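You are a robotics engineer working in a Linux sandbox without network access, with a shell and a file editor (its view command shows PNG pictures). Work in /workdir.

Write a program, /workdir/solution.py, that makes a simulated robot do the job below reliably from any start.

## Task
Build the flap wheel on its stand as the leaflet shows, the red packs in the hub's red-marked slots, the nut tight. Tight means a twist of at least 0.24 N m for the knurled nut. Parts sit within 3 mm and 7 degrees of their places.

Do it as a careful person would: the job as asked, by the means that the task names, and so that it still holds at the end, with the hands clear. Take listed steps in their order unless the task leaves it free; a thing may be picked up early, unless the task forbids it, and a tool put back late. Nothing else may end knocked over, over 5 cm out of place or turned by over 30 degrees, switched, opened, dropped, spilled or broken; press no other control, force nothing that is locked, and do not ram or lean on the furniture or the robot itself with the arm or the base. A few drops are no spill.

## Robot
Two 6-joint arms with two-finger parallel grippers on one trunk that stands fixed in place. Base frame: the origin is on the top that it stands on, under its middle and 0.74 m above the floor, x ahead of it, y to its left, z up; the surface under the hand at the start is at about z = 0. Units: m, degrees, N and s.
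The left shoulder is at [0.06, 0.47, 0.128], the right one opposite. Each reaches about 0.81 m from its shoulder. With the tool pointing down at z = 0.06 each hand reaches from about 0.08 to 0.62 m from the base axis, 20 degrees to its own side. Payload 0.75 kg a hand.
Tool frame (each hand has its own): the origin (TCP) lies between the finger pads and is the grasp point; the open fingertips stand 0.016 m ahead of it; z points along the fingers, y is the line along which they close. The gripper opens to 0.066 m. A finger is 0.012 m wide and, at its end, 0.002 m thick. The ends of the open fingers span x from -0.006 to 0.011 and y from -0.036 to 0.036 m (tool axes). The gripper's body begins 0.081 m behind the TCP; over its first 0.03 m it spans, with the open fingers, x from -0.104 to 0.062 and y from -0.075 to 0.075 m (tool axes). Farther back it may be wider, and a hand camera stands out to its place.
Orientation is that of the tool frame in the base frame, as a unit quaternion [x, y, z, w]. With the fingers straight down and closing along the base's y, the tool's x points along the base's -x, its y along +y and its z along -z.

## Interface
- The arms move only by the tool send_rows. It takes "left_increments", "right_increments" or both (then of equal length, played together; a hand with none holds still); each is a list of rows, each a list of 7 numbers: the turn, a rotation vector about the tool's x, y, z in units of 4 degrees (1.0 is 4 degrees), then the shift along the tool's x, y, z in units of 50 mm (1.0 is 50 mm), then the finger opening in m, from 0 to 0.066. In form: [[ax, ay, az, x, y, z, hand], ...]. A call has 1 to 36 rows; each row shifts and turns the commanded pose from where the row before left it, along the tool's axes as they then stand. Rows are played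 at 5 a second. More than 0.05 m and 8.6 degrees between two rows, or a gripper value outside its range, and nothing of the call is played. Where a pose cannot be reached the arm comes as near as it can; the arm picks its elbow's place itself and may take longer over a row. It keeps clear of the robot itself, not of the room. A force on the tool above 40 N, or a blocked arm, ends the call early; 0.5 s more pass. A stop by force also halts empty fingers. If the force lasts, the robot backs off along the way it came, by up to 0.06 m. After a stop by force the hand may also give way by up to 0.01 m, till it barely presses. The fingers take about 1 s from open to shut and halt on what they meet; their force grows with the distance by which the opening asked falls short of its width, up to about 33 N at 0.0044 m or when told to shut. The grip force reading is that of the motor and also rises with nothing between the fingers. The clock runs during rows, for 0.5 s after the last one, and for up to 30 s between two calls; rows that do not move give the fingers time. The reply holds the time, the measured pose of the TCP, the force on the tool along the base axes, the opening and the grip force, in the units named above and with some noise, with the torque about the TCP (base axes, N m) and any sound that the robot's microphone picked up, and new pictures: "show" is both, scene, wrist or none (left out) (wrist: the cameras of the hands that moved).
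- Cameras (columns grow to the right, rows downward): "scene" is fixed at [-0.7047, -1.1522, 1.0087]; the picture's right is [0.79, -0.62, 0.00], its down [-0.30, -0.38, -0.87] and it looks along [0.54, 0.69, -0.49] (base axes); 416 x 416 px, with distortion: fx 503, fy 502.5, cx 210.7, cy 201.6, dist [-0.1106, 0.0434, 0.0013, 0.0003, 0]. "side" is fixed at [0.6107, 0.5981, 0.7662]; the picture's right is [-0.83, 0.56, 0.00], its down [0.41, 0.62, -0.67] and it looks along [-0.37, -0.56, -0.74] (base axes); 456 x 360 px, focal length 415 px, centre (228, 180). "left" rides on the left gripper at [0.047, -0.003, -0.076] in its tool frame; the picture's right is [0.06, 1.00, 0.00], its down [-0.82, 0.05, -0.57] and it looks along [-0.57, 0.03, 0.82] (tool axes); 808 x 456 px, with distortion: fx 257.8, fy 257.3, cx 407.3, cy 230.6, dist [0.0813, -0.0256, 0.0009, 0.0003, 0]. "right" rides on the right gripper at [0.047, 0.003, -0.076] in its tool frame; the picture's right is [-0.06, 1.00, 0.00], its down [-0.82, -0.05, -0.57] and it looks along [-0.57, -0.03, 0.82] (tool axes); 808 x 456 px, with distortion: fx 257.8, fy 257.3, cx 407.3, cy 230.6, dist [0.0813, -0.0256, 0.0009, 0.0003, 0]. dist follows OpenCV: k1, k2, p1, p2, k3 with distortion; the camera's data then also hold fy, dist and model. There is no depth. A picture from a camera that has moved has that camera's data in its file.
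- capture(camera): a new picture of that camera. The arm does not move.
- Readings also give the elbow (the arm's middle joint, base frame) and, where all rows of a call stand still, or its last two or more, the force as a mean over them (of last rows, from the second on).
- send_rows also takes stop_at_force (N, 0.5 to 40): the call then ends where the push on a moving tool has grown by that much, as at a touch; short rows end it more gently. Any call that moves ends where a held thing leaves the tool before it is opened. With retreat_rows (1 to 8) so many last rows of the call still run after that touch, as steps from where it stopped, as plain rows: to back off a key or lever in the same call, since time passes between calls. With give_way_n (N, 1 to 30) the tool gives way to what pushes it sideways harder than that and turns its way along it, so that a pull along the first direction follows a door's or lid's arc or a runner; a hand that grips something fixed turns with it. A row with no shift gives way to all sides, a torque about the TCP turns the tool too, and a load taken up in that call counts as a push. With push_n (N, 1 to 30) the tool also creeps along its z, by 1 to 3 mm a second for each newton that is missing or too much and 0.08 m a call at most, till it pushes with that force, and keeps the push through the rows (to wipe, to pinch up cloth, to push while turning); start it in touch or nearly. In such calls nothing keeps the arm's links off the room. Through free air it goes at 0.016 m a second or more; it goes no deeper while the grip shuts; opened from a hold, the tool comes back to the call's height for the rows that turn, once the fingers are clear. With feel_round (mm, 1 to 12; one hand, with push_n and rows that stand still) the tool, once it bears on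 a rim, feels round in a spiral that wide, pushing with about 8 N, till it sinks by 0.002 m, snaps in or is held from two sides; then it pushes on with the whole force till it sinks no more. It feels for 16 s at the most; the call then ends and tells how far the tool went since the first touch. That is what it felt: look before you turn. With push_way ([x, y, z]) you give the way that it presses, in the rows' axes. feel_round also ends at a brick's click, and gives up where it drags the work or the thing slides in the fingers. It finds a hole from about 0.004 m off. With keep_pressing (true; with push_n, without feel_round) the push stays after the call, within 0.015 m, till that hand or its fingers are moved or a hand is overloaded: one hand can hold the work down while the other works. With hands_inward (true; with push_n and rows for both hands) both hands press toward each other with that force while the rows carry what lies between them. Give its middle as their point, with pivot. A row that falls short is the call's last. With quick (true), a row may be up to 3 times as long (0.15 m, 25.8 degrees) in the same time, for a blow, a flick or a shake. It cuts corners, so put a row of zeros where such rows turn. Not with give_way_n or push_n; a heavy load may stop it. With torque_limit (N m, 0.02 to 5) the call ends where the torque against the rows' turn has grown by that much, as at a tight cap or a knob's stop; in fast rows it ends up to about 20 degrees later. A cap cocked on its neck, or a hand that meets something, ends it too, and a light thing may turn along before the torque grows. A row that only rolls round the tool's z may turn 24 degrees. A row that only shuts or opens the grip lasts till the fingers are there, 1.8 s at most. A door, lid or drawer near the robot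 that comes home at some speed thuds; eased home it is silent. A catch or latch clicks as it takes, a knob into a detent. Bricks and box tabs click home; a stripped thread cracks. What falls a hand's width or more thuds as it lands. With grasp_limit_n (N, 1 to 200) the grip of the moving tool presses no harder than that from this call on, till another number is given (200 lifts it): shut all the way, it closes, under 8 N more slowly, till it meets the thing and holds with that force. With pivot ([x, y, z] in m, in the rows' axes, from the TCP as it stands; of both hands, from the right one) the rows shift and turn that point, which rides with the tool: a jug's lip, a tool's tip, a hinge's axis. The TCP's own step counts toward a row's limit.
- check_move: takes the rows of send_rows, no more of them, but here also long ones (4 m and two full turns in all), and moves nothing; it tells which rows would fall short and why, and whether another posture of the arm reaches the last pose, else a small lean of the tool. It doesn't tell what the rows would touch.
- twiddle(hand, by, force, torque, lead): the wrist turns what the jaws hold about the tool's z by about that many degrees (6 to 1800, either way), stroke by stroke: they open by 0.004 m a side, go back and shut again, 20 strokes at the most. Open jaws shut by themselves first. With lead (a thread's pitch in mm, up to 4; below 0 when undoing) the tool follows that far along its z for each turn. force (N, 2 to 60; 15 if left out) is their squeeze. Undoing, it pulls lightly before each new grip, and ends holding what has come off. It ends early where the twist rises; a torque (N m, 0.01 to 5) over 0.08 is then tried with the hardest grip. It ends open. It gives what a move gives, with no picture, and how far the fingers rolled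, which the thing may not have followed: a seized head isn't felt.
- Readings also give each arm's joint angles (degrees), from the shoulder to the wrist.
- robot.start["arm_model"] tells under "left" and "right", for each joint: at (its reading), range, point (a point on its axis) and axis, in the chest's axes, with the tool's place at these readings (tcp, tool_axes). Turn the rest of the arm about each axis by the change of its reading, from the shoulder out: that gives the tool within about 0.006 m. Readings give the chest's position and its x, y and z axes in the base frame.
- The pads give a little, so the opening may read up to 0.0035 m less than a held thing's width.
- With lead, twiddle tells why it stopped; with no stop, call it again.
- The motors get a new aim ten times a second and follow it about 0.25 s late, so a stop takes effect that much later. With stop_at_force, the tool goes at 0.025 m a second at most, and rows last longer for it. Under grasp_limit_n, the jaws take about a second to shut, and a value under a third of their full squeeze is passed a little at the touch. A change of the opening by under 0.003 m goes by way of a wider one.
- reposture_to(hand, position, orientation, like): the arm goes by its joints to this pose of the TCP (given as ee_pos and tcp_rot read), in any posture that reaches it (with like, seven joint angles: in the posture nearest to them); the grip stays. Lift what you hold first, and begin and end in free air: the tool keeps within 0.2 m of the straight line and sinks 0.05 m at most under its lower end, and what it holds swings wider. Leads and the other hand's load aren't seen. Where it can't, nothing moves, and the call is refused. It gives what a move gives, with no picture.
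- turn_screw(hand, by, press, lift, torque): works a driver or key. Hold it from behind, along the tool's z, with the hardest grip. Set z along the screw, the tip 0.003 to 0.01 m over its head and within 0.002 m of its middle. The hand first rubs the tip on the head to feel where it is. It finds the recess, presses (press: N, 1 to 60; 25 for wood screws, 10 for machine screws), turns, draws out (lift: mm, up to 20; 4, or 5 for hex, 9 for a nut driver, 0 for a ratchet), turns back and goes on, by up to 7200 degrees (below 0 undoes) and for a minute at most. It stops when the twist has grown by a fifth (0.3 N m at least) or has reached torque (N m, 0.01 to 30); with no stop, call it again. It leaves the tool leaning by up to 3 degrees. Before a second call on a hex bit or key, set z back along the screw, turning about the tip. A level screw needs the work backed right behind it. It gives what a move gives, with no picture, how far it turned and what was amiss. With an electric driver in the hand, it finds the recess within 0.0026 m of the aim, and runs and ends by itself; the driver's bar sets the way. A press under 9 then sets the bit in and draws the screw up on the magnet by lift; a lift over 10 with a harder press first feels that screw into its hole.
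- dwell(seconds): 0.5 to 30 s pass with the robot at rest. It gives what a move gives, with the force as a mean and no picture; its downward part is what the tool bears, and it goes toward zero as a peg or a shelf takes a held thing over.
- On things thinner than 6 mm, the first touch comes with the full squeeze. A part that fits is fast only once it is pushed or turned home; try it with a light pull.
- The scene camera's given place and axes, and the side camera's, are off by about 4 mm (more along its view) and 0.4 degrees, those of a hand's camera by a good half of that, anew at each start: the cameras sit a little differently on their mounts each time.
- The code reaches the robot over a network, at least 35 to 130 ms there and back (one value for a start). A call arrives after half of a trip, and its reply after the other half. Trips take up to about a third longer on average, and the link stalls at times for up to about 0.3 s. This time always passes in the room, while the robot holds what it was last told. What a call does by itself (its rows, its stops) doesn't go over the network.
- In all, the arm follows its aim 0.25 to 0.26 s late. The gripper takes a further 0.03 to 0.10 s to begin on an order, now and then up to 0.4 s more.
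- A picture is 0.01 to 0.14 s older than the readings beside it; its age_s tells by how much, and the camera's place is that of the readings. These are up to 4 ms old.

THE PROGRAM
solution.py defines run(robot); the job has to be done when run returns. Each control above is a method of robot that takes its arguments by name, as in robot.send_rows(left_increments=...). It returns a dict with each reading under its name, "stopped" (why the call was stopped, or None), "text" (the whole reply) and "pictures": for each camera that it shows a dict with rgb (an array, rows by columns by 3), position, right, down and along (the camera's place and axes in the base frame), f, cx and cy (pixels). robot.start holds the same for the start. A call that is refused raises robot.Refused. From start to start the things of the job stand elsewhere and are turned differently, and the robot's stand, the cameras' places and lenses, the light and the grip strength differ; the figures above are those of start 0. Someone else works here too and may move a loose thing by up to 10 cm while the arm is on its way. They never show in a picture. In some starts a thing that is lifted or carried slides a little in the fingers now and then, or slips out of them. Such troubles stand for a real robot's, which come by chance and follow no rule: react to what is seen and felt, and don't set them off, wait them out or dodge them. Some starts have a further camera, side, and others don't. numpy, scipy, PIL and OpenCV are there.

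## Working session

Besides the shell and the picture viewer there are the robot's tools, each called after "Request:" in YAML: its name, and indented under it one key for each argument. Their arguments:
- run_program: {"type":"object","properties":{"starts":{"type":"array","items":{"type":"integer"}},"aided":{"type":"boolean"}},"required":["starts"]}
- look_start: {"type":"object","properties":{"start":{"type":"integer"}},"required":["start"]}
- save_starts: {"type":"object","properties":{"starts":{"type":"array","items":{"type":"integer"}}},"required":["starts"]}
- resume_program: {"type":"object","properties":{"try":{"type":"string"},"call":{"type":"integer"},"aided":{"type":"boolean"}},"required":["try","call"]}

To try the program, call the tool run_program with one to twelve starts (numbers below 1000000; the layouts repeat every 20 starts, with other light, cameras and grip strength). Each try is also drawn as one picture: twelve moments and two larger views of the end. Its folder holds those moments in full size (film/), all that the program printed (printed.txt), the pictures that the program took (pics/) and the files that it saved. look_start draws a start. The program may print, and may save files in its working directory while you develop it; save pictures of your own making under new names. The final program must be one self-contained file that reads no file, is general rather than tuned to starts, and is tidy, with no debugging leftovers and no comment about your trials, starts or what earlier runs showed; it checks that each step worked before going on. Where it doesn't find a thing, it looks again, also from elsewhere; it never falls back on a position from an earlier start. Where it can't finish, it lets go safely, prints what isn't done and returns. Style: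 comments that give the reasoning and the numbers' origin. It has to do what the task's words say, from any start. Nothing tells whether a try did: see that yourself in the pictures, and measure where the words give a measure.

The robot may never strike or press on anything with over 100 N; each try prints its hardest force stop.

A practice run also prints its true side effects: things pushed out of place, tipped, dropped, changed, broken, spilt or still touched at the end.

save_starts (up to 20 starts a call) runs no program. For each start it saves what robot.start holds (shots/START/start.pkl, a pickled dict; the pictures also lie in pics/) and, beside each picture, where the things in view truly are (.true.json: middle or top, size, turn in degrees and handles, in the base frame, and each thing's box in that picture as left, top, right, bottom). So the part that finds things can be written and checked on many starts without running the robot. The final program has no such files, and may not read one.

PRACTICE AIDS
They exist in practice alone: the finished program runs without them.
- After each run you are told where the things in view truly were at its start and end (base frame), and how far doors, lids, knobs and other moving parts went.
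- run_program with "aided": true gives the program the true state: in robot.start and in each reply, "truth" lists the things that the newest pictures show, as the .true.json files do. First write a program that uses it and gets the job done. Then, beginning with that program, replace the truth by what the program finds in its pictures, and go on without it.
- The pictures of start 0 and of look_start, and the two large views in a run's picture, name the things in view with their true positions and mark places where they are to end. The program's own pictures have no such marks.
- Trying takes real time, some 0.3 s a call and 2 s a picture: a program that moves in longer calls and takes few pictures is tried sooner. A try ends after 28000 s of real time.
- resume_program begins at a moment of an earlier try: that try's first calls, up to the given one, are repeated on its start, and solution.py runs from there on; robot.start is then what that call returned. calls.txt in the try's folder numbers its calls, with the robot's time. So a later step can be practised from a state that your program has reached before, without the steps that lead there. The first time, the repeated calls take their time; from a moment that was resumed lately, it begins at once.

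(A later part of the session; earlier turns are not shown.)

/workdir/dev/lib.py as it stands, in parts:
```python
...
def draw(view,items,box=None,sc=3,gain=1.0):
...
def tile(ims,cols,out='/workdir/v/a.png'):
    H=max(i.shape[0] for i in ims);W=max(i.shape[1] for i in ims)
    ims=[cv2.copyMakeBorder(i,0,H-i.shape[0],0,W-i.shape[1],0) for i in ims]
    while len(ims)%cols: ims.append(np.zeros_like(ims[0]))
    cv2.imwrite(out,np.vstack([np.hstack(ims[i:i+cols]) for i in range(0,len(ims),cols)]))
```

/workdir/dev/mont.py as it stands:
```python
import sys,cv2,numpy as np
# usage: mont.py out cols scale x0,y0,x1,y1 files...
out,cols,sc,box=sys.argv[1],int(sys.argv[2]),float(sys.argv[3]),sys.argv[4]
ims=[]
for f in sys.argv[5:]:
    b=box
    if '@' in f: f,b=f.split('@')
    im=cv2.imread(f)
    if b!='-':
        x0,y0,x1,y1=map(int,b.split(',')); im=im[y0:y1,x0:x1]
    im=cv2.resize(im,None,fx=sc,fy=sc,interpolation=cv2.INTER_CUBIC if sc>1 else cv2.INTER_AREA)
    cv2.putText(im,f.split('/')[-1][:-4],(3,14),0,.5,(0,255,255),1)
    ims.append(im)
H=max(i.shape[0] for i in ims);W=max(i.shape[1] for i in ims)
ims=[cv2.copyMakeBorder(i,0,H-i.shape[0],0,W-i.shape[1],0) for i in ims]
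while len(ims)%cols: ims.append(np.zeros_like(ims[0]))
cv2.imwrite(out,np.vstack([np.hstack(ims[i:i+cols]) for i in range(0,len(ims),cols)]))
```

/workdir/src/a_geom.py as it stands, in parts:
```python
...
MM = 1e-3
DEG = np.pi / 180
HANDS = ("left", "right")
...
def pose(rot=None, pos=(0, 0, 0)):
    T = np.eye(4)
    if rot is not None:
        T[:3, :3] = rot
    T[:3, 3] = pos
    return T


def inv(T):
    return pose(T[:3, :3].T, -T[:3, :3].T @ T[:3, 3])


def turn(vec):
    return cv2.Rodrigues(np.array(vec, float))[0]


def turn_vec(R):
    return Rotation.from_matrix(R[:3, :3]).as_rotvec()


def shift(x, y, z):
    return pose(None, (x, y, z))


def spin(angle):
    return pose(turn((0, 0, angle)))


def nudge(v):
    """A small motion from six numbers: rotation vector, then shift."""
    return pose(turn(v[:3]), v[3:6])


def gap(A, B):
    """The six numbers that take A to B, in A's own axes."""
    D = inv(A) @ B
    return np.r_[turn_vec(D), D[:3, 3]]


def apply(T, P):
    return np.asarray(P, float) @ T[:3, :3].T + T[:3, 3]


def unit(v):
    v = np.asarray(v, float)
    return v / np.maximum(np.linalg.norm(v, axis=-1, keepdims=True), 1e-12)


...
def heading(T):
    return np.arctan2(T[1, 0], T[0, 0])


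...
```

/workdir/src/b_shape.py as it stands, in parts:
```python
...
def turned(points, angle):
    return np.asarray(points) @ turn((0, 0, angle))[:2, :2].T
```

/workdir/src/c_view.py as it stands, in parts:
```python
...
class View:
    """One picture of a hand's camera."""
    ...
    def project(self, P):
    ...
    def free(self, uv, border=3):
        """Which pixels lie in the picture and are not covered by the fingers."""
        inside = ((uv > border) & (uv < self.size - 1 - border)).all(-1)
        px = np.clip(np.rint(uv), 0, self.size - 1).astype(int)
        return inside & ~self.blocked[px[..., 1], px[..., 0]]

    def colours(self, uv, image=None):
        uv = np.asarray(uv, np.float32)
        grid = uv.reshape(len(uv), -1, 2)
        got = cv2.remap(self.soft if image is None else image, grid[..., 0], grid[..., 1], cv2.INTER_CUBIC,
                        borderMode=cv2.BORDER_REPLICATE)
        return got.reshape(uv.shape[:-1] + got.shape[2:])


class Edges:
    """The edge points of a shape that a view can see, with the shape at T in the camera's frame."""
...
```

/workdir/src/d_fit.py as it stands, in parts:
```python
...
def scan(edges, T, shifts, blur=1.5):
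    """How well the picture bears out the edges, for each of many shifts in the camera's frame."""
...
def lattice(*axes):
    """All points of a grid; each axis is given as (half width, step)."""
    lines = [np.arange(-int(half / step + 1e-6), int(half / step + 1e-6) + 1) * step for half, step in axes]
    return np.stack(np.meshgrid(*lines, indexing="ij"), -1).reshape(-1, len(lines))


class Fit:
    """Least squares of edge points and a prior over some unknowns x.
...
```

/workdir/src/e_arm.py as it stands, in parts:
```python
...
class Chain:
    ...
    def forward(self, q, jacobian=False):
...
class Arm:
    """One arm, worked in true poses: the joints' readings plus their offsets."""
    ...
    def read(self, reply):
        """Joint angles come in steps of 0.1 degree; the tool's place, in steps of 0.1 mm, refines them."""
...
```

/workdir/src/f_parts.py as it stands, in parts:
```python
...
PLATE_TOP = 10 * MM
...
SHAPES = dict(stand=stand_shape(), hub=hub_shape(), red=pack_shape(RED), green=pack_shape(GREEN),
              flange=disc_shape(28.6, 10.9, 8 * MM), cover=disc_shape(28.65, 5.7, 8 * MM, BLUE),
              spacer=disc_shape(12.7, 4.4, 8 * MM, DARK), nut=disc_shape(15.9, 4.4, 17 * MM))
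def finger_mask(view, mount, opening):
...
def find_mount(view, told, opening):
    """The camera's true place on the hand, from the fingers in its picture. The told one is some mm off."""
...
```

```bash
cd /workdir; ls runs/009_start9/pics | tr '\n' ' '; python3 dev/mont.py v/a.png 3 0.62 - $(ls runs/009_start9/pics/*.png | grep -v 000_)
```

```text
000_left.json 000_left.png 000_right.json 000_right.png 000_scene.json 000_scene.png 000_side.json 000_side.png 004_left.json 004_left.png 005_left.json 005_left.png 006_left.json 006_left.png 008_left.json 008_left.png 009_left.json 009_left.png 011_left.json 011_left.png 014_right.json 014_right.png 016_right.json 016_right.png 017_right.json 017_right.png 018_right.json 018_right.png 020_right.json 020_right.png 021_right.json 021_right.png 
```

View /workdir/v/a.png

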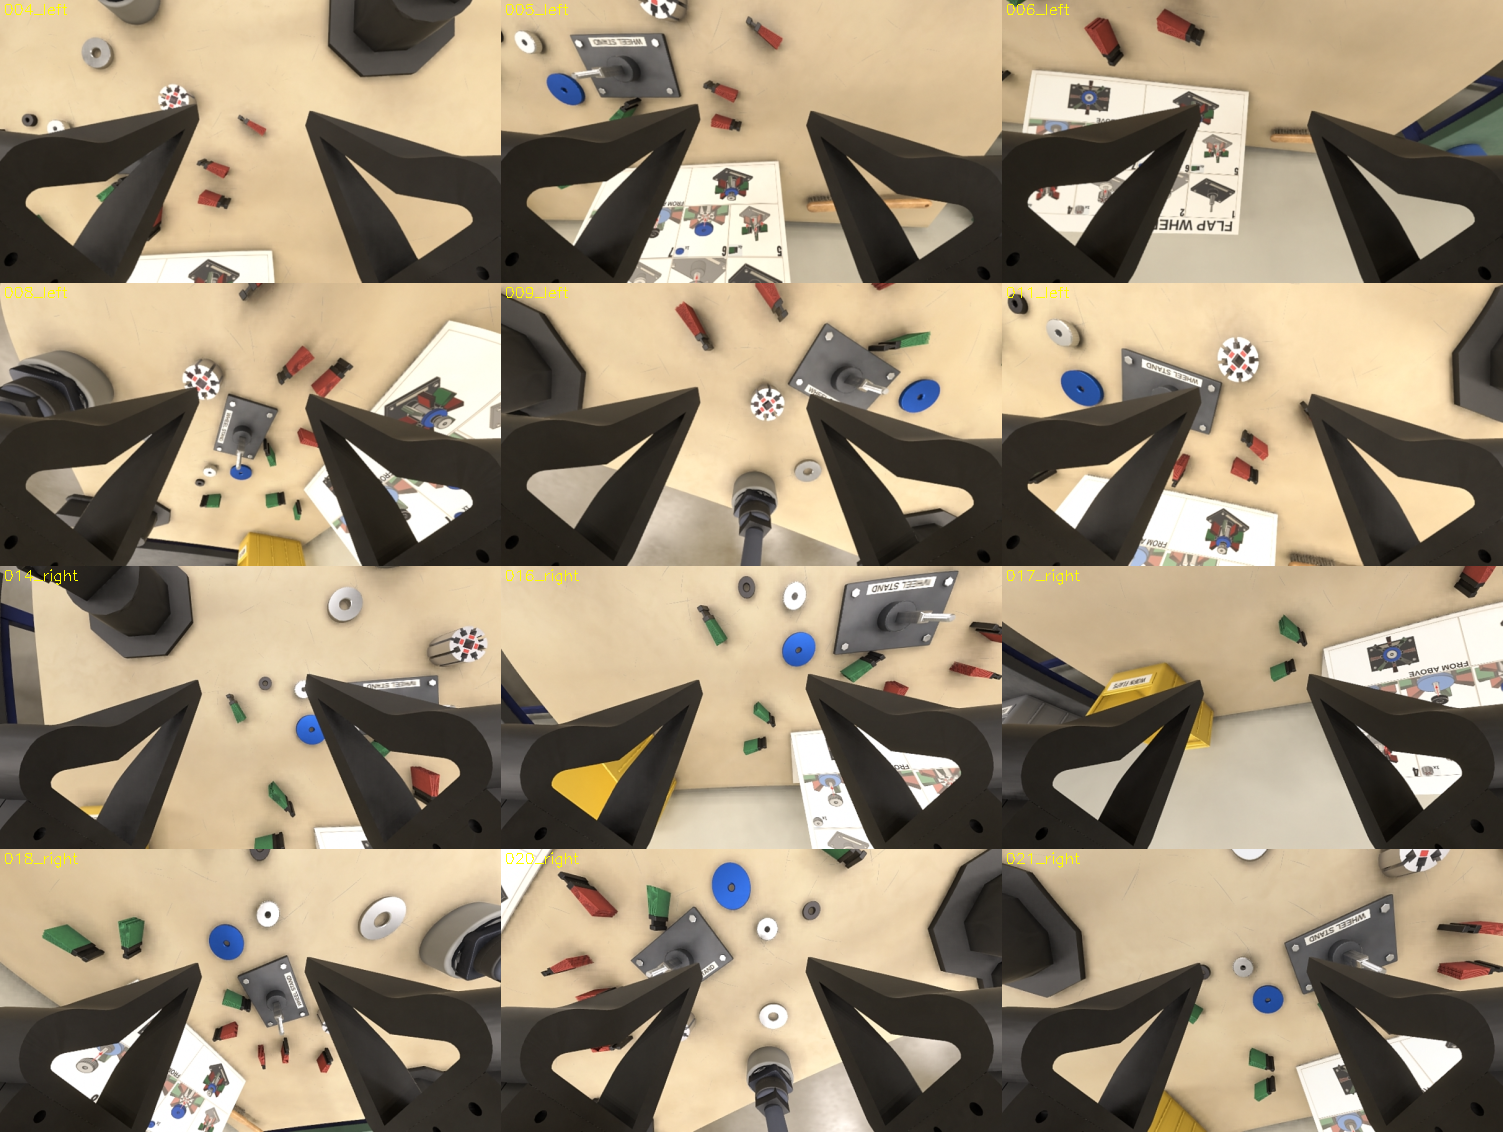

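```bash
cd /workdir
cat > dev/sv.py <<'EOF'
exec(open('/workdir/dev/lib.py').read()); exec(open('/workdir/dev/shapes0.py').read().split('NAME=')[0]*0+'NAME='+open('/workdir/dev/shapes0.py').read().split('NAME=')[1])
class R: pass
def load(s):
    f=sorted(glob.glob(f'/workdir/runs/0[01][09]_start{s}/log.pkl'))[-1]
    r=R(); r.start,log=pickle.load(open(f,'rb'))
    arms={h:Arm(r,h) for h in HANDS}; views=[]
    for e in log:
        v=View(e['picture']); v.arm=arms[e['hand']]; v.q=e['q']; v.opening=e['width']; v.name=e['hand'][0]+e['name']; views.append(v)
    return arms,views
EOF
cat > dev/t3.py <<'EOF'
exec(open('/workdir/dev/sv.py').read())
import time
np.set_printoptions(formatter={'float':lambda x:'%5.2f'%x})
for s in (0,4,9):
    arms,views=load(s)
    for v in views:
        t=time.time(); m,q=find_mount(v,v.arm.mount,v.opening); print(s,v.name,'%.2f'%q,gap(v.arm.mount,m)/([DEG]*3+[MM]*3),'%.2fs'%(time.time()-t))
EOF
python3 dev/t3.py
```

```text
0 lstart 0.94 [-0.00  0.06  0.04  1.06  1.15  1.15] 0.10s
0 rstart 0.93 [-0.02 -0.07  0.18 -0.55  0.01 -4.00] 0.09s
0 lA 0.91 [-0.01  0.07  0.04  1.04  1.15  1.12] 0.09s
0 lB 0.91 [-0.01  0.06  0.04  1.06  1.16  1.13] 0.10s
0 lC 0.91 [ 0.01  0.06  0.05  1.06  1.17  1.16] 0.09s
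0 lD 0.95 [-0.01  0.06  0.04  1.06  1.15  1.14] 0.09s
0 lE 0.94 [-0.01  0.06  0.04  1.06  1.15  1.13] 0.09s
0 lF 0.90 [ 0.00  0.06  0.04  1.05  1.18  1.10] 0.09s
0 rA 0.95 [-0.02 -0.07  0.18 -0.55 -0.00 -3.99] 0.09s
0 rB 0.94 [-0.02 -0.07  0.18 -0.55  0.00 -4.00] 0.09s
0 rC 0.95 [-0.01 -0.07  0.18 -0.55  0.02 -4.03] 0.09s
0 rD 0.95 [-0.01 -0.08  0.19 -0.53  0.01 -3.98] 0.08s
0 rE 0.92 [-0.01 -0.07  0.17 -0.55  0.03 -4.01] 0.08s
0 rF 0.94 [-0.02 -0.07  0.18 -0.55  0.00 -4.00] 0.09s
4 lstart 0.93 [-0.05  0.10  0.12  0.93  2.19 -0.26] 0.08s
4 rstart 0.91 [-0.05  0.00 -0.07  1.76 -2.82  3.82] 0.08s
4 lA 0.93 [-0.02  0.10  0.11  0.93  2.22 -0.24] 0.08s
4 lB 0.94 [-0.04  0.08  0.12  0.96  2.20 -0.27] 0.08s
4 lC 0.92 [-0.04  0.09  0.13  0.94  2.20 -0.28] 0.09s
4 lD 0.94 [-0.04  0.07  0.12  0.98  2.19 -0.26] 0.09s
4 lE 0.92 [-0.04  0.09  0.14  0.95  2.22 -0.30] 0.08s
4 lF 0.88 [-0.04  0.08  0.13  0.96  2.21 -0.29] 0.08s
4 rA 0.92 [-0.03 -0.02 -0.05  1.81 -2.78  3.81] 0.08s
4 rB 0.90 [-0.04 -0.00 -0.06  1.77 -2.80  3.81] 0.08s
4 rC 0.93 [-0.04 -0.00 -0.08  1.76 -2.80  3.80] 0.08s
4 rD 0.85 [-0.03 -0.04 -0.07  1.85 -2.79  3.84] 0.08s
4 rE 0.85 [-0.04 -0.00 -0.08  1.77 -2.80  3.82] 0.08s
4 rF 0.89 [-0.04  0.00 -0.05  1.79 -2.79  3.78] 0.08s
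9 lstart 0.93 [-0.04  0.04 -0.05 -0.34 -0.82  1.83] 0.08s
9 rstart 0.93 [ 0.05 -0.06 -0.27  0.30 -2.48 -0.25] 0.09s
9 lA 0.93 [-0.01  0.02 -0.06 -0.30 -0.80  1.85] 0.09s
9 lB 0.92 [-0.02  0.01 -0.07 -0.29 -0.79  1.82] 0.08s
9 lC 0.91 [ 0.00  0.02 -0.04 -0.28 -0.78  1.85] 0.08s
9 lD 0.92 [-0.01  0.02 -0.06 -0.29 -0.79  1.83] 0.08s
9 lE 0.93 [-0.04  0.01 -0.05 -0.29 -0.82  1.85] 0.08s
9 lF 0.83 [ 0.01  0.03 -0.07 -0.34 -0.73  1.77] 0.08s
9 rA 0.93 [ 0.06 -0.06 -0.26  0.32 -2.47 -0.26] 0.08s
9 rB 0.92 [ 0.06 -0.04 -0.27  0.27 -2.48 -0.23] 0.08s
9 rC 0.93 [ 0.06 -0.05 -0.27  0.30 -2.46 -0.28] 0.08s
9 rD 0.94 [ 0.05 -0.07 -0.27  0.33 -2.50 -0.24] 0.08s
9 rE 0.89 [ 0.05 -0.05 -0.29  0.28 -2.47 -0.27] 0.08s
9 rF 0.82 [ 0.08 -0.06 -0.24  0.33 -2.40 -0.35] 0.08s
```

```bash
cd /workdir; cat > dev/t4.py <<'EOF'
exec(open('/workdir/dev/sv.py').read())
import time
from scipy.optimize import least_squares
np.set_printoptions(formatter={'float':lambda x:'%5.2f'%x})
def cam(v,offs=None): return v.arm.chain.forward(v.q+(v.arm.offsets if offs is None else offs))@v.arm.mount
def spot_stand(v):
    step=4*MM
    g=lattice((0.32,step),(0.40,step)).reshape(161,201,2)+(0.30,0)
    P=apply(inv(cam(v)),np.dstack([g,np.full(g.shape[:2],PLATE_TOP)]))
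    uv=v.project(P); seen=(v.free(uv)&(P[...,2]>0.05)).astype(np.float32)
    if seen.sum()<1500: return []
    level=v.colours(uv).mean(2); 
    dark=np.clip((0.85-level/np.percentile(level[seen>0],60))/0.2,0,1).astype(np.float32)*seen
    k=lattice((0.12,step),(0.12,step)).reshape(61,61,2)
    found=[]
    for yaw in np.arange(-90,90,7.5)*DEG:
        out=(np.abs(turned(k,-yaw))-(0.05,0.075)).max(2)
        inner,outer=(out<-3*MM).astype(np.float32),((out>3*MM)&(out<20*MM)).astype(np.float32)
        mean=lambda K,a: (cv2.filter2D(dark,-1,K,borderType=0)+a*K.sum()*.25)/(cv2.filter2D(seen,-1,K,borderType=0)+K.sum()*.25)
        sc=mean(inner,0.3)-mean(outer,0.3)
        i=np.unravel_index(sc.argmax(),sc.shape); found.append((sc[i],g[i],yaw))
    sc,xy,yaw=max(found,key=lambda a:a[0])
    fits=[]
    for flip in (0,np.pi):
        T=inv(cam(v))@shift(*xy,0)@spin(yaw+flip)
        fits.append(Fit(lambda x:[(v,SHAPES['stand'],T@nudge(x))],[3*DEG,3*DEG,6*DEG,.01,.01,.015],(9,7,5,3,2,1.5)))
    f=max(fits,key=lambda f:f.quality[0])
    return sc,f
for s in map(int,sys.argv[1:]):
    arms,views=load(s)
    for v in views[:2]: v.arm.mount=find_mount(v,v.arm.mount,v.opening)[0]
    ims=[]
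    for v in views:
        v.blocked=finger_mask(v,v.arm.mount,v.opening)
        t=time.time(); r=spot_stand(v)
        if not r: continue
        sc,f=r; W=cam(v)@f.poses[0]
        print(s,v.name,'%.2f q %.2f n %3d'%(sc,f.quality[0],len(f.edges[0])),W[:3,3]*100,turn_vec(W)/DEG,np.sqrt(np.diag(f.cov))/([DEG]*3+[MM]*3),'%.2fs'%(time.time()-t))
        ims.append(cv2.resize(draw(v,[(f.edges[0],f.poses[0])],None,1),None,fx=.5,fy=.5,interpolation=cv2.INTER_AREA))
    tile(ims,4)
EOF
python3 dev/t4.py 0 4 9
```

```text
0 lstart 0.70 q 0.79 n 500 [30.61  8.56 -0.14] [ 0.58 -2.08  2.51] [ 0.15  0.25  0.09  0.09  0.11  0.43] 0.21s
0 rstart 0.62 q 0.41 n 338 [28.30 10.92 -0.89] [ 2.14  0.60  0.75] [ 0.25  0.15  0.16  0.18  0.58  0.82] 0.19s
0 lA 0.59 q 0.76 n 140 [30.73  9.85 -0.78] [ 1.01 -0.47  1.44] [ 1.51  1.80  0.41  0.59  0.40  2.60] 0.19s
0 lB 0.69 q 0.74 n 499 [30.99  9.13 -0.53] [ 1.44 -1.66  1.98] [ 0.21  0.19  0.09  0.07  0.19  0.42] 0.21s
0 lC 0.42 q 0.18 n 171 [61.99 11.93  0.30] [ 2.99 -3.93 83.48] [ 0.86  1.11  0.83  1.79  3.67  3.01] 0.18s
0 lD 0.68 q 0.80 n 497 [30.65  8.80 -0.12] [ 0.66 -2.29  1.73] [ 0.18  0.13  0.09  0.09  0.15  0.32] 0.22s
0 lE 0.68 q 0.78 n 430 [30.62  8.39  0.26] [-0.52 -2.67  1.42] [ 0.11  0.09  0.08  0.07  0.10  0.26] 0.21s
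0 lF 0.65 q 0.80 n 465 [30.39  9.06 -0.17] [ 0.71 -2.03  1.95] [ 0.12  0.18  0.11  0.14  0.11  0.35] 0.21s
0 rA 0.60 q 0.18 n 521 [ 7.92 -40.29 -0.47] [-3.75  1.40 92.24] [ 0.56  0.52  0.37  0.61  0.81  1.46] 0.22s
0 rB 0.67 q 0.38 n 380 [28.89 12.97 -1.74] [ 3.05 -5.44  0.41] [ 0.47  0.33  0.15  0.12  0.85  0.67] 0.21s
0 rC 0.49 q 0.15 n 480 [53.52 -39.39  0.66] [-1.27  6.19 85.49] [ 0.78  0.45  0.63  0.94  1.59  1.59] 0.22s
0 rD 0.57 q 0.56 n 497 [28.25  9.04  1.11] [ 0.60  1.67  0.01] [ 0.32  0.17  0.17  0.11  0.74  0.59] 0.22s
0 rE 0.55 q 0.90 n  84 [27.90  9.74  0.35] [ 1.54  1.16  0.25] [ 1.86  1.72  0.48  1.48  3.33  6.80] 0.19s
0 rF 0.58 q 0.13 n 394 [ 5.80 -41.52 -1.56] [ 0.42  1.98 90.80] [ 0.89  0.67  0.82  1.51  0.71  1.43] 0.21s
4 lstart 0.70 q 0.58 n 301 [24.22 -3.38  0.55] [-3.74  3.03 -0.24] [ 0.21  0.17  0.14  0.12  0.15  0.55] 0.20s
4 rstart 0.70 q 0.46 n 387 [26.67 -1.39 -0.62] [-0.68  1.91 -1.12] [ 0.30  0.22  0.14  0.11  0.37  0.64] 0.21s
4 lA 0.63 q 0.17 n 519 [ 9.14 38.97 -0.10] [ 4.77  1.25 -90.08] [ 0.64  0.56  0.41  0.59  0.79  1.49] 0.22s
4 lB 0.62 q 0.39 n 334 [25.39 -4.25 -1.90] [-0.45 -1.40  1.02] [ 0.31  0.19  0.16  0.15  0.78  0.98] 0.21s
4 lC 0.44 q 0.16 n 496 [52.99 -1.26 -0.86] [ 2.19  4.34 43.88] [ 0.34  0.28  0.38  0.26  1.51  1.10] 0.22s
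4 lD 0.62 q 0.47 n 418 [24.67 -3.58  0.02] [ 3.56 -1.55 -178.87] [ 0.38  0.19  0.20  0.20  0.65  0.81] 0.22s
4 lE 0.60 q 0.12 n 402 [ 7.94 38.89 -1.30] [-3.50 -2.55 127.05] [ 0.67  0.91  0.60  3.50  0.76  3.44] 0.20s
4 lF 0.65 q 0.16 n 384 [ 8.07 37.05  0.43] [-1.63 -0.62 -87.91] [ 0.57  0.73  0.49  1.67  0.37  1.55] 0.20s
4 rA 0.51 q 0.11 n 243 [ 4.84 -5.27 -0.16] [-1.15 -0.61 15.45] [ 1.35  1.76  0.63  1.85  3.81  5.25] 0.19s
4 rB 0.68 q 0.72 n 399 [26.60 -1.65 -1.29] [-2.91 -2.67 -1.03] [ 0.20  0.12  0.11  0.08  0.36  0.55] 0.23s
4 rC 0.48 q 0.25 n 182 [51.63 14.08 -0.15] [-1.52  3.52 -38.68] [ 0.44  0.88  0.27  0.25  4.45  2.81] 0.20s
4 rD 0.69 q 0.83 n 406 [26.26 -1.01 -0.79] [-1.68 -4.09 -0.67] [ 0.19  0.13  0.13  0.12  0.36  0.49] 0.21s
4 rE 0.62 q 0.89 n 252 [26.37 -0.34 -0.02] [-1.03 -4.82 -0.38] [ 0.43  0.66  0.11  0.10  0.27  0.47] 0.20s
4 rF 0.64 q 0.77 n 471 [25.97 -1.07 -0.63] [-1.36 -3.53 -0.88] [ 0.10  0.09  0.08  0.08  0.13  0.27] 0.21s
9 lstart 0.57 q 0.15 n 509 [32.52  0.37 -0.77] [-4.10 -2.49 -151.66] [ 0.31  0.32  0.29  0.28  0.44  1.32] 0.22s
9 rstart 0.57 q 0.32 n 485 [30.32 -0.30  0.32] [ 8.86  1.28 -177.74] [ 0.38  0.20  0.19  0.12  0.35  0.76] 0.22s
9 lA 0.48 q 0.28 n 132 [ 2.25  1.34  0.50] [ 0.72  1.66 -36.23] [ 2.77  1.27  0.62  0.48  7.43  9.42] 0.18s
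9 lB 0.59 q 0.80 n 499 [31.82  0.39 -1.38] [ 3.20  0.07  5.34] [ 0.12  0.09  0.08  0.07  0.28  0.40] 0.21s
9 lC 0.45 q 0.29 n 214 [62.11 15.06 -1.27] [ 4.62 -1.14 73.66] [ 0.73  0.89  0.58  0.44  2.47  1.87] 0.22s
9 lD 0.61 q 0.20 n 304 [ 1.40 -1.79 -1.15] [-0.67 -2.34 124.71] [ 0.50  0.47  0.34  0.25  2.06  1.77] 0.22s
9 lE 0.67 q 0.19 n 482 [ 0.97 -2.66 -1.66] [ 2.15 -6.56 -60.16] [ 0.49  0.43  0.44  0.35  1.98  1.81] 0.23s
9 lF 0.57 q 0.24 n 461 [63.26 21.77 -1.89] [ 3.08  1.72 -83.69] [ 0.53  0.47  0.53  0.63  2.50  1.44] 0.22s
9 rA 0.56 q 0.20 n 503 [ 7.21 -41.57 -1.26] [-2.96 -2.28 92.52] [ 0.59  0.48  0.33  0.90  1.33  2.06] 0.22s
9 rB 0.54 q 0.32 n 500 [29.40  0.70 -1.12] [ 6.23 -0.27  1.51] [ 0.18  0.16  0.18  0.13  0.46  0.62] 0.21s
9 rC 0.45 q 0.17 n 447 [60.41  0.25 -0.19] [ 2.82  0.75 -82.39] [ 0.57  0.57  0.51  2.17  3.55  2.72] 0.21s
9 rD 0.54 q 0.82 n 497 [28.66 -0.57  0.29] [ 0.41  0.52  1.84] [ 0.18  0.14  0.11  0.09  0.33  0.42] 0.21s
9 rE 0.57 q 0.84 n 319 [28.62 -0.56 -0.05] [ 0.03  0.79  1.97] [ 0.20  0.13  0.10  0.11  0.19  0.41] 0.20s
9 rF 0.57 q 0.13 n 440 [ 8.21 -41.62 -1.24] [ 1.26 -1.54 -86.62] [ 0.82  0.59  0.83  1.50  0.68  1.33] 0.20s
```

View /workdir/v/a.png

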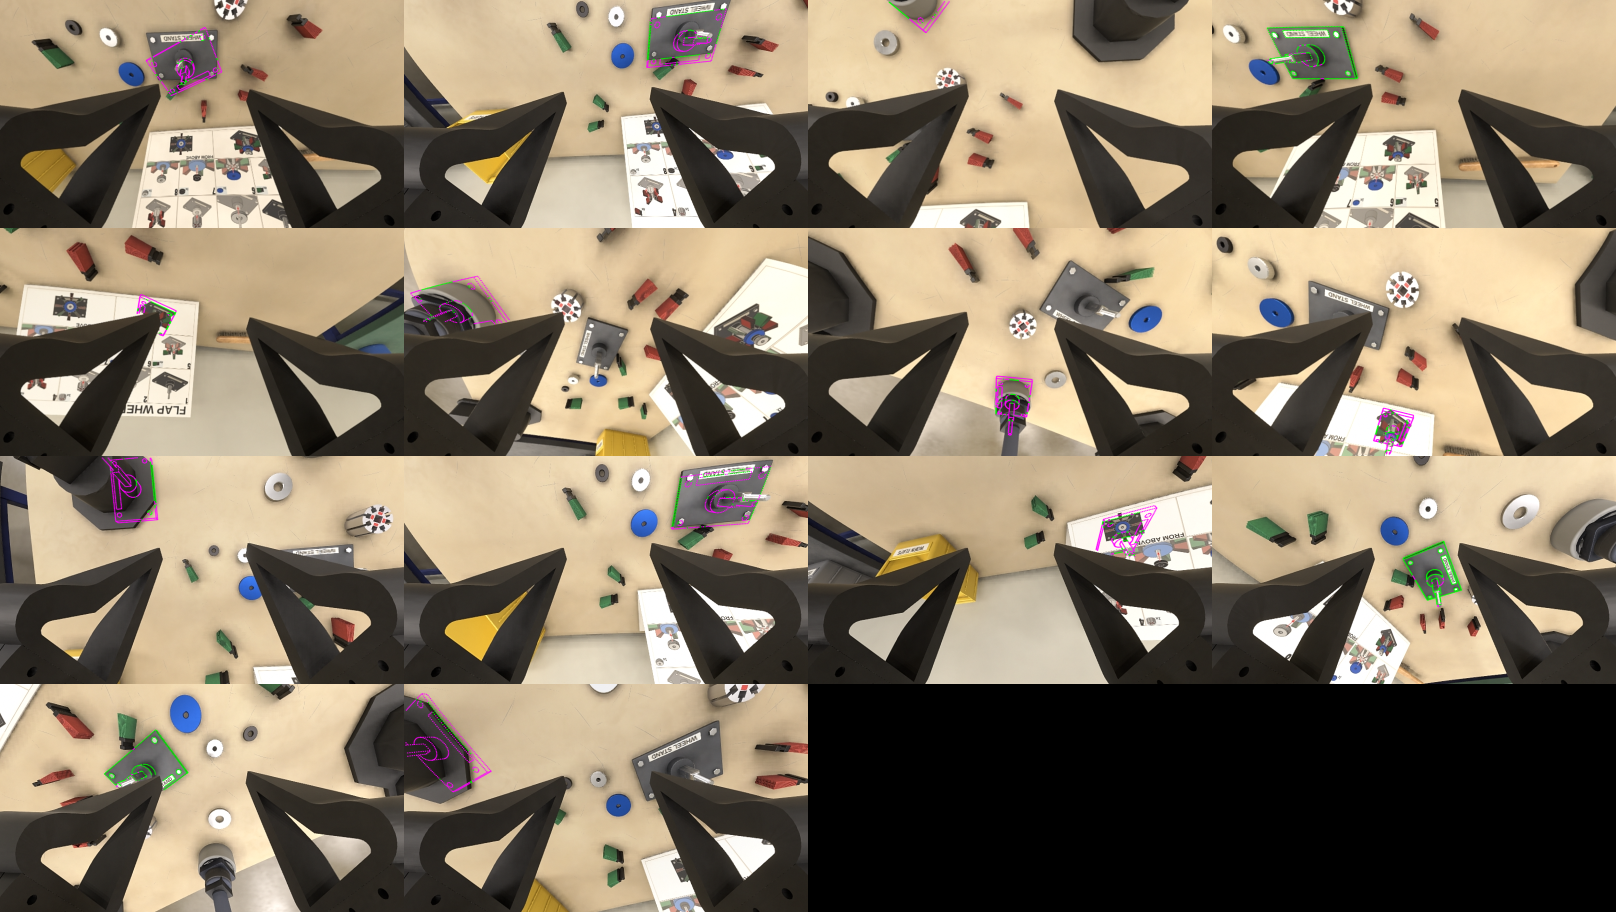

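```bash
cd /workdir; cat > dev/t5.py <<'EOF'
exec(open('/workdir/dev/sv.py').read())
import time
from scipy.optimize import least_squares
np.set_printoptions(formatter={'float':lambda x:'%5.2f'%x})
def cam(v,offs=None): return v.arm.chain.forward(v.q+(v.arm.offsets if offs is None else offs))@v.arm.mount
def rough_stand(views):
    step=4*MM
    g=lattice((0.28,step),(0.36,step)).reshape(141,181,2)+(0.33,0)
    dark,seen=0,0
    for v in views:
        P=apply(inv(cam(v)),np.dstack([g,np.full(g.shape[:2],PLATE_TOP)]))
        uv=v.project(P); free=(v.free(uv)&(P[...,2]>0.05)).astype(np.float32)
        if free.sum()<1500: continue
        level=v.colours(uv).mean(2)
        dark=dark+np.clip((0.85-level/np.percentile(level[free>0],60))/0.2,0,1).astype(np.float32)*free; seen=seen+free
    dark=dark/(seen+1)
    k=lattice((0.12,step),(0.12,step)).reshape(61,61,2)
    found=[]
    for yaw in np.arange(-90,90,5)*DEG:
        out=(np.abs(turned(k,-yaw))-(0.05,0.075)).max(2)
        inner,outer=out<0,(out>0)&(out<25*MM)
        sc=cv2.filter2D(dark,-1,inner/inner.sum()-outer/outer.sum())
        sc[:15]=-1
        i=np.unravel_index(sc.argmax(),sc.shape); found.append((sc[i],g[i],yaw))
    sc,xy,yaw=max(found,key=lambda a:a[0])
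    return sc,shift(*xy,0)@spin(yaw),dark
def seek(view,shape,T,turns,shifts,blur,keep=1):
    edges=Edges(view,shape,T); shifts=shifts@T[:3,:3].T; found=[]
    for t in turns:
        Tt=T@pose(turn(t)); sc=scan(edges,Tt,shifts,blur); found.append((sc.max(),shift(*shifts[sc.argmax()])@Tt))
    return sorted(found,key=lambda a:-a[0])[:keep]
def fit_stand(v,T,wide):
    S=SHAPES['stand']
    starts=[T]
    if wide:
        starts=[]
        for flip in (0,np.pi):
            T1=seek(v,S,T@spin(flip),lattice((0,1),(0,1),(12*DEG,6*DEG)),lattice((.04,.004),(.04,.004),(.01,.01)),3)[0][1]
            starts+=seek(v,S,T1,lattice((4*DEG,4*DEG),(4*DEG,4*DEG),(3*DEG,3*DEG)),lattice((.009,.003),(.009,.003),(.012,.006)),2,3)
        starts=[T for _,T in sorted(starts,key=lambda a:-a[0])[:3]]
    else:
        starts=[seek(v,S,T,lattice((0,1),(0,1),(0,1)),lattice((.012,.002),(.012,.002),(0,1)),2)[0][1]]
    fits=[Fit(lambda x:[(v,S,T@nudge(x))],[3*DEG]*3+[.01]*3,(6,4,3,2,1.5)) for T in starts]
    return max(fits,key=lambda f:f.quality[0])
def calibrate(arms,stand,seen):
    floor=np.diag(np.repeat([0.15*DEG,0.4*MM],3)**2)
    W=[np.linalg.inv(np.linalg.cholesky(f.cov+floor)) for v,f in seen]
    def place(x): return stand@nudge(np.r_[0,0,x[12],x[13:15],0])
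    def res(x):
        off=dict(zip(HANDS,(x[:6],x[6:12]))); S=place(x)
        return np.concatenate([w@gap(f.poses[0],inv(cam(v,off[v.arm.hand]))@S) for w,(v,f) in zip(W,seen)]+[x[:12]/(2*DEG)])
    r=least_squares(res,np.r_[arms['left'].offsets,arms['right'].offsets,0,0,0],loss='soft_l1',f_scale=2,x_scale=0.01)
    arms['left'].offsets,arms['right'].offsets=r.x[:6],r.x[6:12]
    return place(r.x),r
def calib(s,verbose=True):
    arms,views=load(s)
    for v in views[:2]: v.arm.mount=find_mount(v,v.arm.mount,v.opening)[0]
    for v in views: v.blocked=finger_mask(v,v.arm.mount,v.opening)
    t=time.time(); sc,stand,dark=rough_stand(views); 
    if verbose: print(s,'rough %.2f'%sc,stand[:2,3]*100,'%.0f'%(heading(stand)/DEG),'%.1fs'%(time.time()-t))
    seen=[]; msg=''
    for v in sorted(views,key=lambda v:-len(Edges(v,SHAPES['stand'],inv(cam(v))@stand))):
        known=any(u.arm is v.arm for u,_ in seen)
        T=inv(cam(v))@stand
        if len(Edges(v,SHAPES['stand'],T))<120: continue
        f=fit_stand(v,T,not known)
        if known and f.quality[0]<0.6: f=fit_stand(v,T,True); msg+='!'
        msg+='%s %.2f/%d '%(v.name,f.quality[0],len(f.edges[0]))
        if f.quality[0]>0.6 and len(f.edges[0])>120:
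            if not seen: W=cam(v)@f.poses[0]; stand=shift(*W[:2,3],0)@spin(heading(W))
            seen.append((v,f)); stand,r=calibrate(arms,stand,seen)
    if verbose:
        print('  ',msg); print('  ',stand[:2,3]*100,'%.2f'%(heading(stand)/DEG),r.x[:12]/DEG,'rms %.2f'%np.sqrt(np.mean(r.fun**2)),'%.1fs'%(time.time()-t))
    return arms,views,stand
if __name__=='__main__' and sys.argv[0].endswith('t5.py'):
  for s in map(int,sys.argv[1:]):
    arms,views,stand=calib(s)
    pickle.dump(({h:(a.offsets,a.mount) for h,a in arms.items()},stand),open(f'/workdir/dev/cal{s}.pkl','wb'))
EOF
python3 dev/t5.py 0 1 2 3 4 5 6 7 8 9
```

```text
0 rough 0.58 [30.20  9.60] 5 0.1s
   rD 0.83/497 lstart 0.79/500 lB 0.80/500 lD 0.81/498 rB 0.81/293 rF 0.79/509 lF 0.80/465 rstart 0.81/329 lE 0.78/430 lA 0.90/143 rA 0.90/132 
   [29.25  8.70] 0.03 [-0.74 -0.10 -0.26  2.05  1.28 -2.53  1.02 -0.17  0.70 -3.18  0.08  1.44] rms 0.80 2.8s
1 rough 0.54 [30.60  6.80] -5 0.1s
   lD 0.76/497 lB 0.76/500 rD 0.80/495 rstart 0.79/551 rB 0.79/478 rF 0.74/467 lE 0.74/419 lF 0.76/450 lstart 0.72/308 rE 0.78/193 
   [29.56  9.56] 0.86 [-0.17  0.13 -0.03 -2.77  1.76 -0.21  0.53  0.44 -0.53  0.80 -1.42 -2.09] rms 0.74 2.7s
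2 rough 0.51 [29.40 -1.60] 5 0.1s
   rD 0.81/496 rstart 0.76/551 lD 0.79/498 rB 0.82/498 lB 0.78/499 lF 0.78/466 rE 0.80/362 rF 0.80/383 lE 0.84/244 lstart 0.72/279 lA 0.90/148 
   [29.35 -0.72] 0.04 [ 1.37  0.11  0.47 -4.55  0.13  0.37 -0.74 -0.03  0.24  1.93  0.03  0.76] rms 0.96 2.8s
3 rough 0.46 [28.20  0.00] 5 0.1s
   rF 0.82/459 rB 0.79/443 rD 0.81/496 lB 0.80/455 lD 0.81/497 lF 0.80/468 rE 0.80/390 lE 0.84/285 rA 0.85/207 lA 0.91/129 
   [30.45 -1.06] 0.14 [-0.32  0.13  0.16 -0.24 -2.43  2.80  1.14  0.58 -0.22 -3.88 -3.11  1.75] rms 0.97 2.8s
4 rough 0.59 [26.20 -2.40] 0 0.1s
   rF 0.77/471 lF 0.76/428 lD 0.82/373 rD 0.83/406 lstart 0.69/284 rB 0.75/402 rstart 0.77/372 lB 0.78/303 rE 0.88/253 rA 0.80/222 lE 0.89/173 lA 0.83/225 
   [23.92 -0.88] 0.10 [ 0.01  0.19 -0.02 -1.35  2.96 -0.44 -1.18 -0.77  0.40  3.61  1.44 -2.08] rms 1.40 3.1s
5 rough 0.60 [24.60 -7.20] 5 0.1s
   rF 0.77/495 lF 0.79/432 rE 0.77/438 lD 0.84/429 rD 0.82/386 rB 0.80/306 lA 0.83/266 rstart 0.76/283 lstart 0.66/314 rA 0.81/293 lB 0.81/250 
   [24.89 -5.75] 1.13 [-0.85 -0.03 -0.05 -1.32  2.14 -1.04  2.06  0.63 -0.52 -3.41 -3.04 -4.65] rms 1.07 2.8s
6 rough 0.61 [24.60  9.60] -5 0.1s
   lF 0.80/494 lE 0.76/447 lD 0.79/432 rF 0.78/407 lB 0.71/332 rA 0.75/349 rD 0.78/302 lA 0.82/340 lstart 0.76/281 rB 0.85/169 
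   [24.76  8.55] -0.23 [ 0.25  0.50 -0.92  0.22 -0.52  1.10  0.03 -0.71  1.38 -1.54 -1.21 -0.02] rms 1.17 2.8s
7 rough 0.49 [30.60  4.00] -5 0.1s
   lD 0.73/540 rstart 0.81/499 rD 0.80/497 lB 0.73/498 rB 0.81/499 lE 0.70/408 rF 0.75/385 lF 0.79/351 lstart 0.65/296 rE 0.82/300 
   [30.01 -2.26] -1.48 [ 0.62  0.10 -0.52  2.96 -4.38  1.69 -2.48 -1.53  2.04  0.40  1.25 -2.27] rms 1.34 2.8s
8 rough 0.52 [30.20 -0.80] 5 0.1s
   rD 0.82/497 lB 0.81/499 lD 0.81/496 rB 0.83/498 lstart 0.76/393 rstart 0.79/442 rE 0.81/390 lF 0.78/424 rF 0.83/348 lE 0.82/341 
   [29.65 -0.76] -0.09 [-0.62 -1.35  1.88  1.44 -2.00  1.34 -1.81 -0.54  0.46  4.50  0.12  1.95] rms 1.04 2.7s
9 rough 0.48 [31.40  0.80] 10 0.1s
   rstart 0.81/477 rB 0.82/498 rD 0.82/497 lstart 0.78/514 lD 0.79/498 lB 0.80/499 rE 0.84/319 lE 0.77/394 rF 0.83/446 lF 0.84/340 
   [29.83 -1.29] -0.25 [-0.68 -0.51  0.21  1.88 -1.33 -6.23 -0.34 -0.05  0.18 -0.95  0.27  1.90] rms 0.90 2.7s
```

```bash
cd /workdir; cat >> dev/sv.py <<'EOF'
def cam(v,offs=None): return v.arm.chain.forward(v.q+(v.arm.offsets if offs is None else offs))@v.arm.mount
def loadcal(s):
    arms,views=load(s); c,stand=pickle.load(open(f'/workdir/dev/cal{s}.pkl','rb'))
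    for h,a in arms.items(): a.offsets,a.mount=c[h]
    for v in views: v.blocked=finger_mask(v,v.arm.mount,v.opening)
    return arms,views,stand
EOF
cat > dev/t6.py <<'EOF'
exec(open('/workdir/dev/sv.py').read())
ims=[]
for s in range(10):
    arms,views,stand=loadcal(s)
    row=[]
    for hand in HANDS:
      for nm in 'BE':
        v=[v for v in views if v.name==hand[0]+nm][0]
        g=lattice((0.2,.004),(0.3,.004))+(0.27,0); P=apply(inv(cam(v)),np.c_[g,np.zeros(len(g))]); uv=v.project(P); ok=v.free(uv)&(P[:,2]>0)
        L=np.log(v.soft+10); c=np.log(v.colours(uv[ok][:30000])+10); 
        ch=lambda L:np.stack([L[...,0]-L[...,1],L[...,2]-L[...,1]],-1)
        t=np.median(ch(c),0); 
        if nm=='B': print(s,hand,np.round(np.exp(np.median(c,0))-10),t.round(2),np.percentile(np.linalg.norm(ch(c)-t,axis=1),[50,75]).round(3))
        d=(ch(L)-t)
        u=-unit(t); a=d@u/np.linalg.norm(t); b=d@np.array([-u[1],u[0]])/np.linalg.norm(t)
        im=np.dstack([a*160+40,np.abs(b)*100,-a*160+40]).clip(0,255).astype(np.uint8); im[v.blocked]=0
        if s in (0,2,4,5,7): ims.append(cv2.resize(im,None,fx=.5,fy=.5,interpolation=cv2.INTER_AREA))
tile(ims,4)
EOF
python3 dev/t6.py
```

```text
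0 left [172. 156. 120.] [ 0.08 -0.24] [0.018 0.032]
0 right [153. 137. 105.] [ 0.1  -0.23] [0.018 0.026]
1 left [162. 146. 118.] [ 0.09 -0.19] [0.016 0.031]
1 right [185. 165. 133.] [ 0.11 -0.19] [0.015 0.028]
2 left [177. 157. 121.] [ 0.11 -0.23] [0.019 0.042]
2 right [211. 178. 134.] [ 0.16 -0.26] [0.017 0.032]
3 left [196. 190. 158.] [ 0.03 -0.17] [0.018 0.082]
3 right [160. 149. 120.] [ 0.07 -0.19] [0.014 0.026]
4 left [167. 150. 115.] [ 0.1  -0.24] [0.019 0.035]
4 right [175. 166. 127.] [ 0.05 -0.24] [0.021 0.039]
5 left [203. 184. 148.] [ 0.09 -0.2 ] [0.012 0.021]
5 right [190. 176. 142.] [ 0.08 -0.2 ] [0.012 0.022]
6 left [177. 167. 135.] [ 0.05 -0.2 ] [0.015 0.033]
6 right [179. 165. 131.] [ 0.07 -0.21] [0.013 0.02 ]
7 left [191. 171. 136.] [ 0.1  -0.21] [0.016 0.03 ]
7 right [169. 156. 127.] [ 0.07 -0.18] [0.016 0.042]
8 left [187. 168. 137.] [ 0.1  -0.18] [0.016 0.031]
8 right [197. 177. 149.] [ 0.1  -0.15] [0.014 0.03 ]
9 left [208. 182. 145.] [ 0.12 -0.21] [0.018 0.035]
9 right [218. 194. 159.] [ 0.1  -0.19] [0.021 0.15 ]
```

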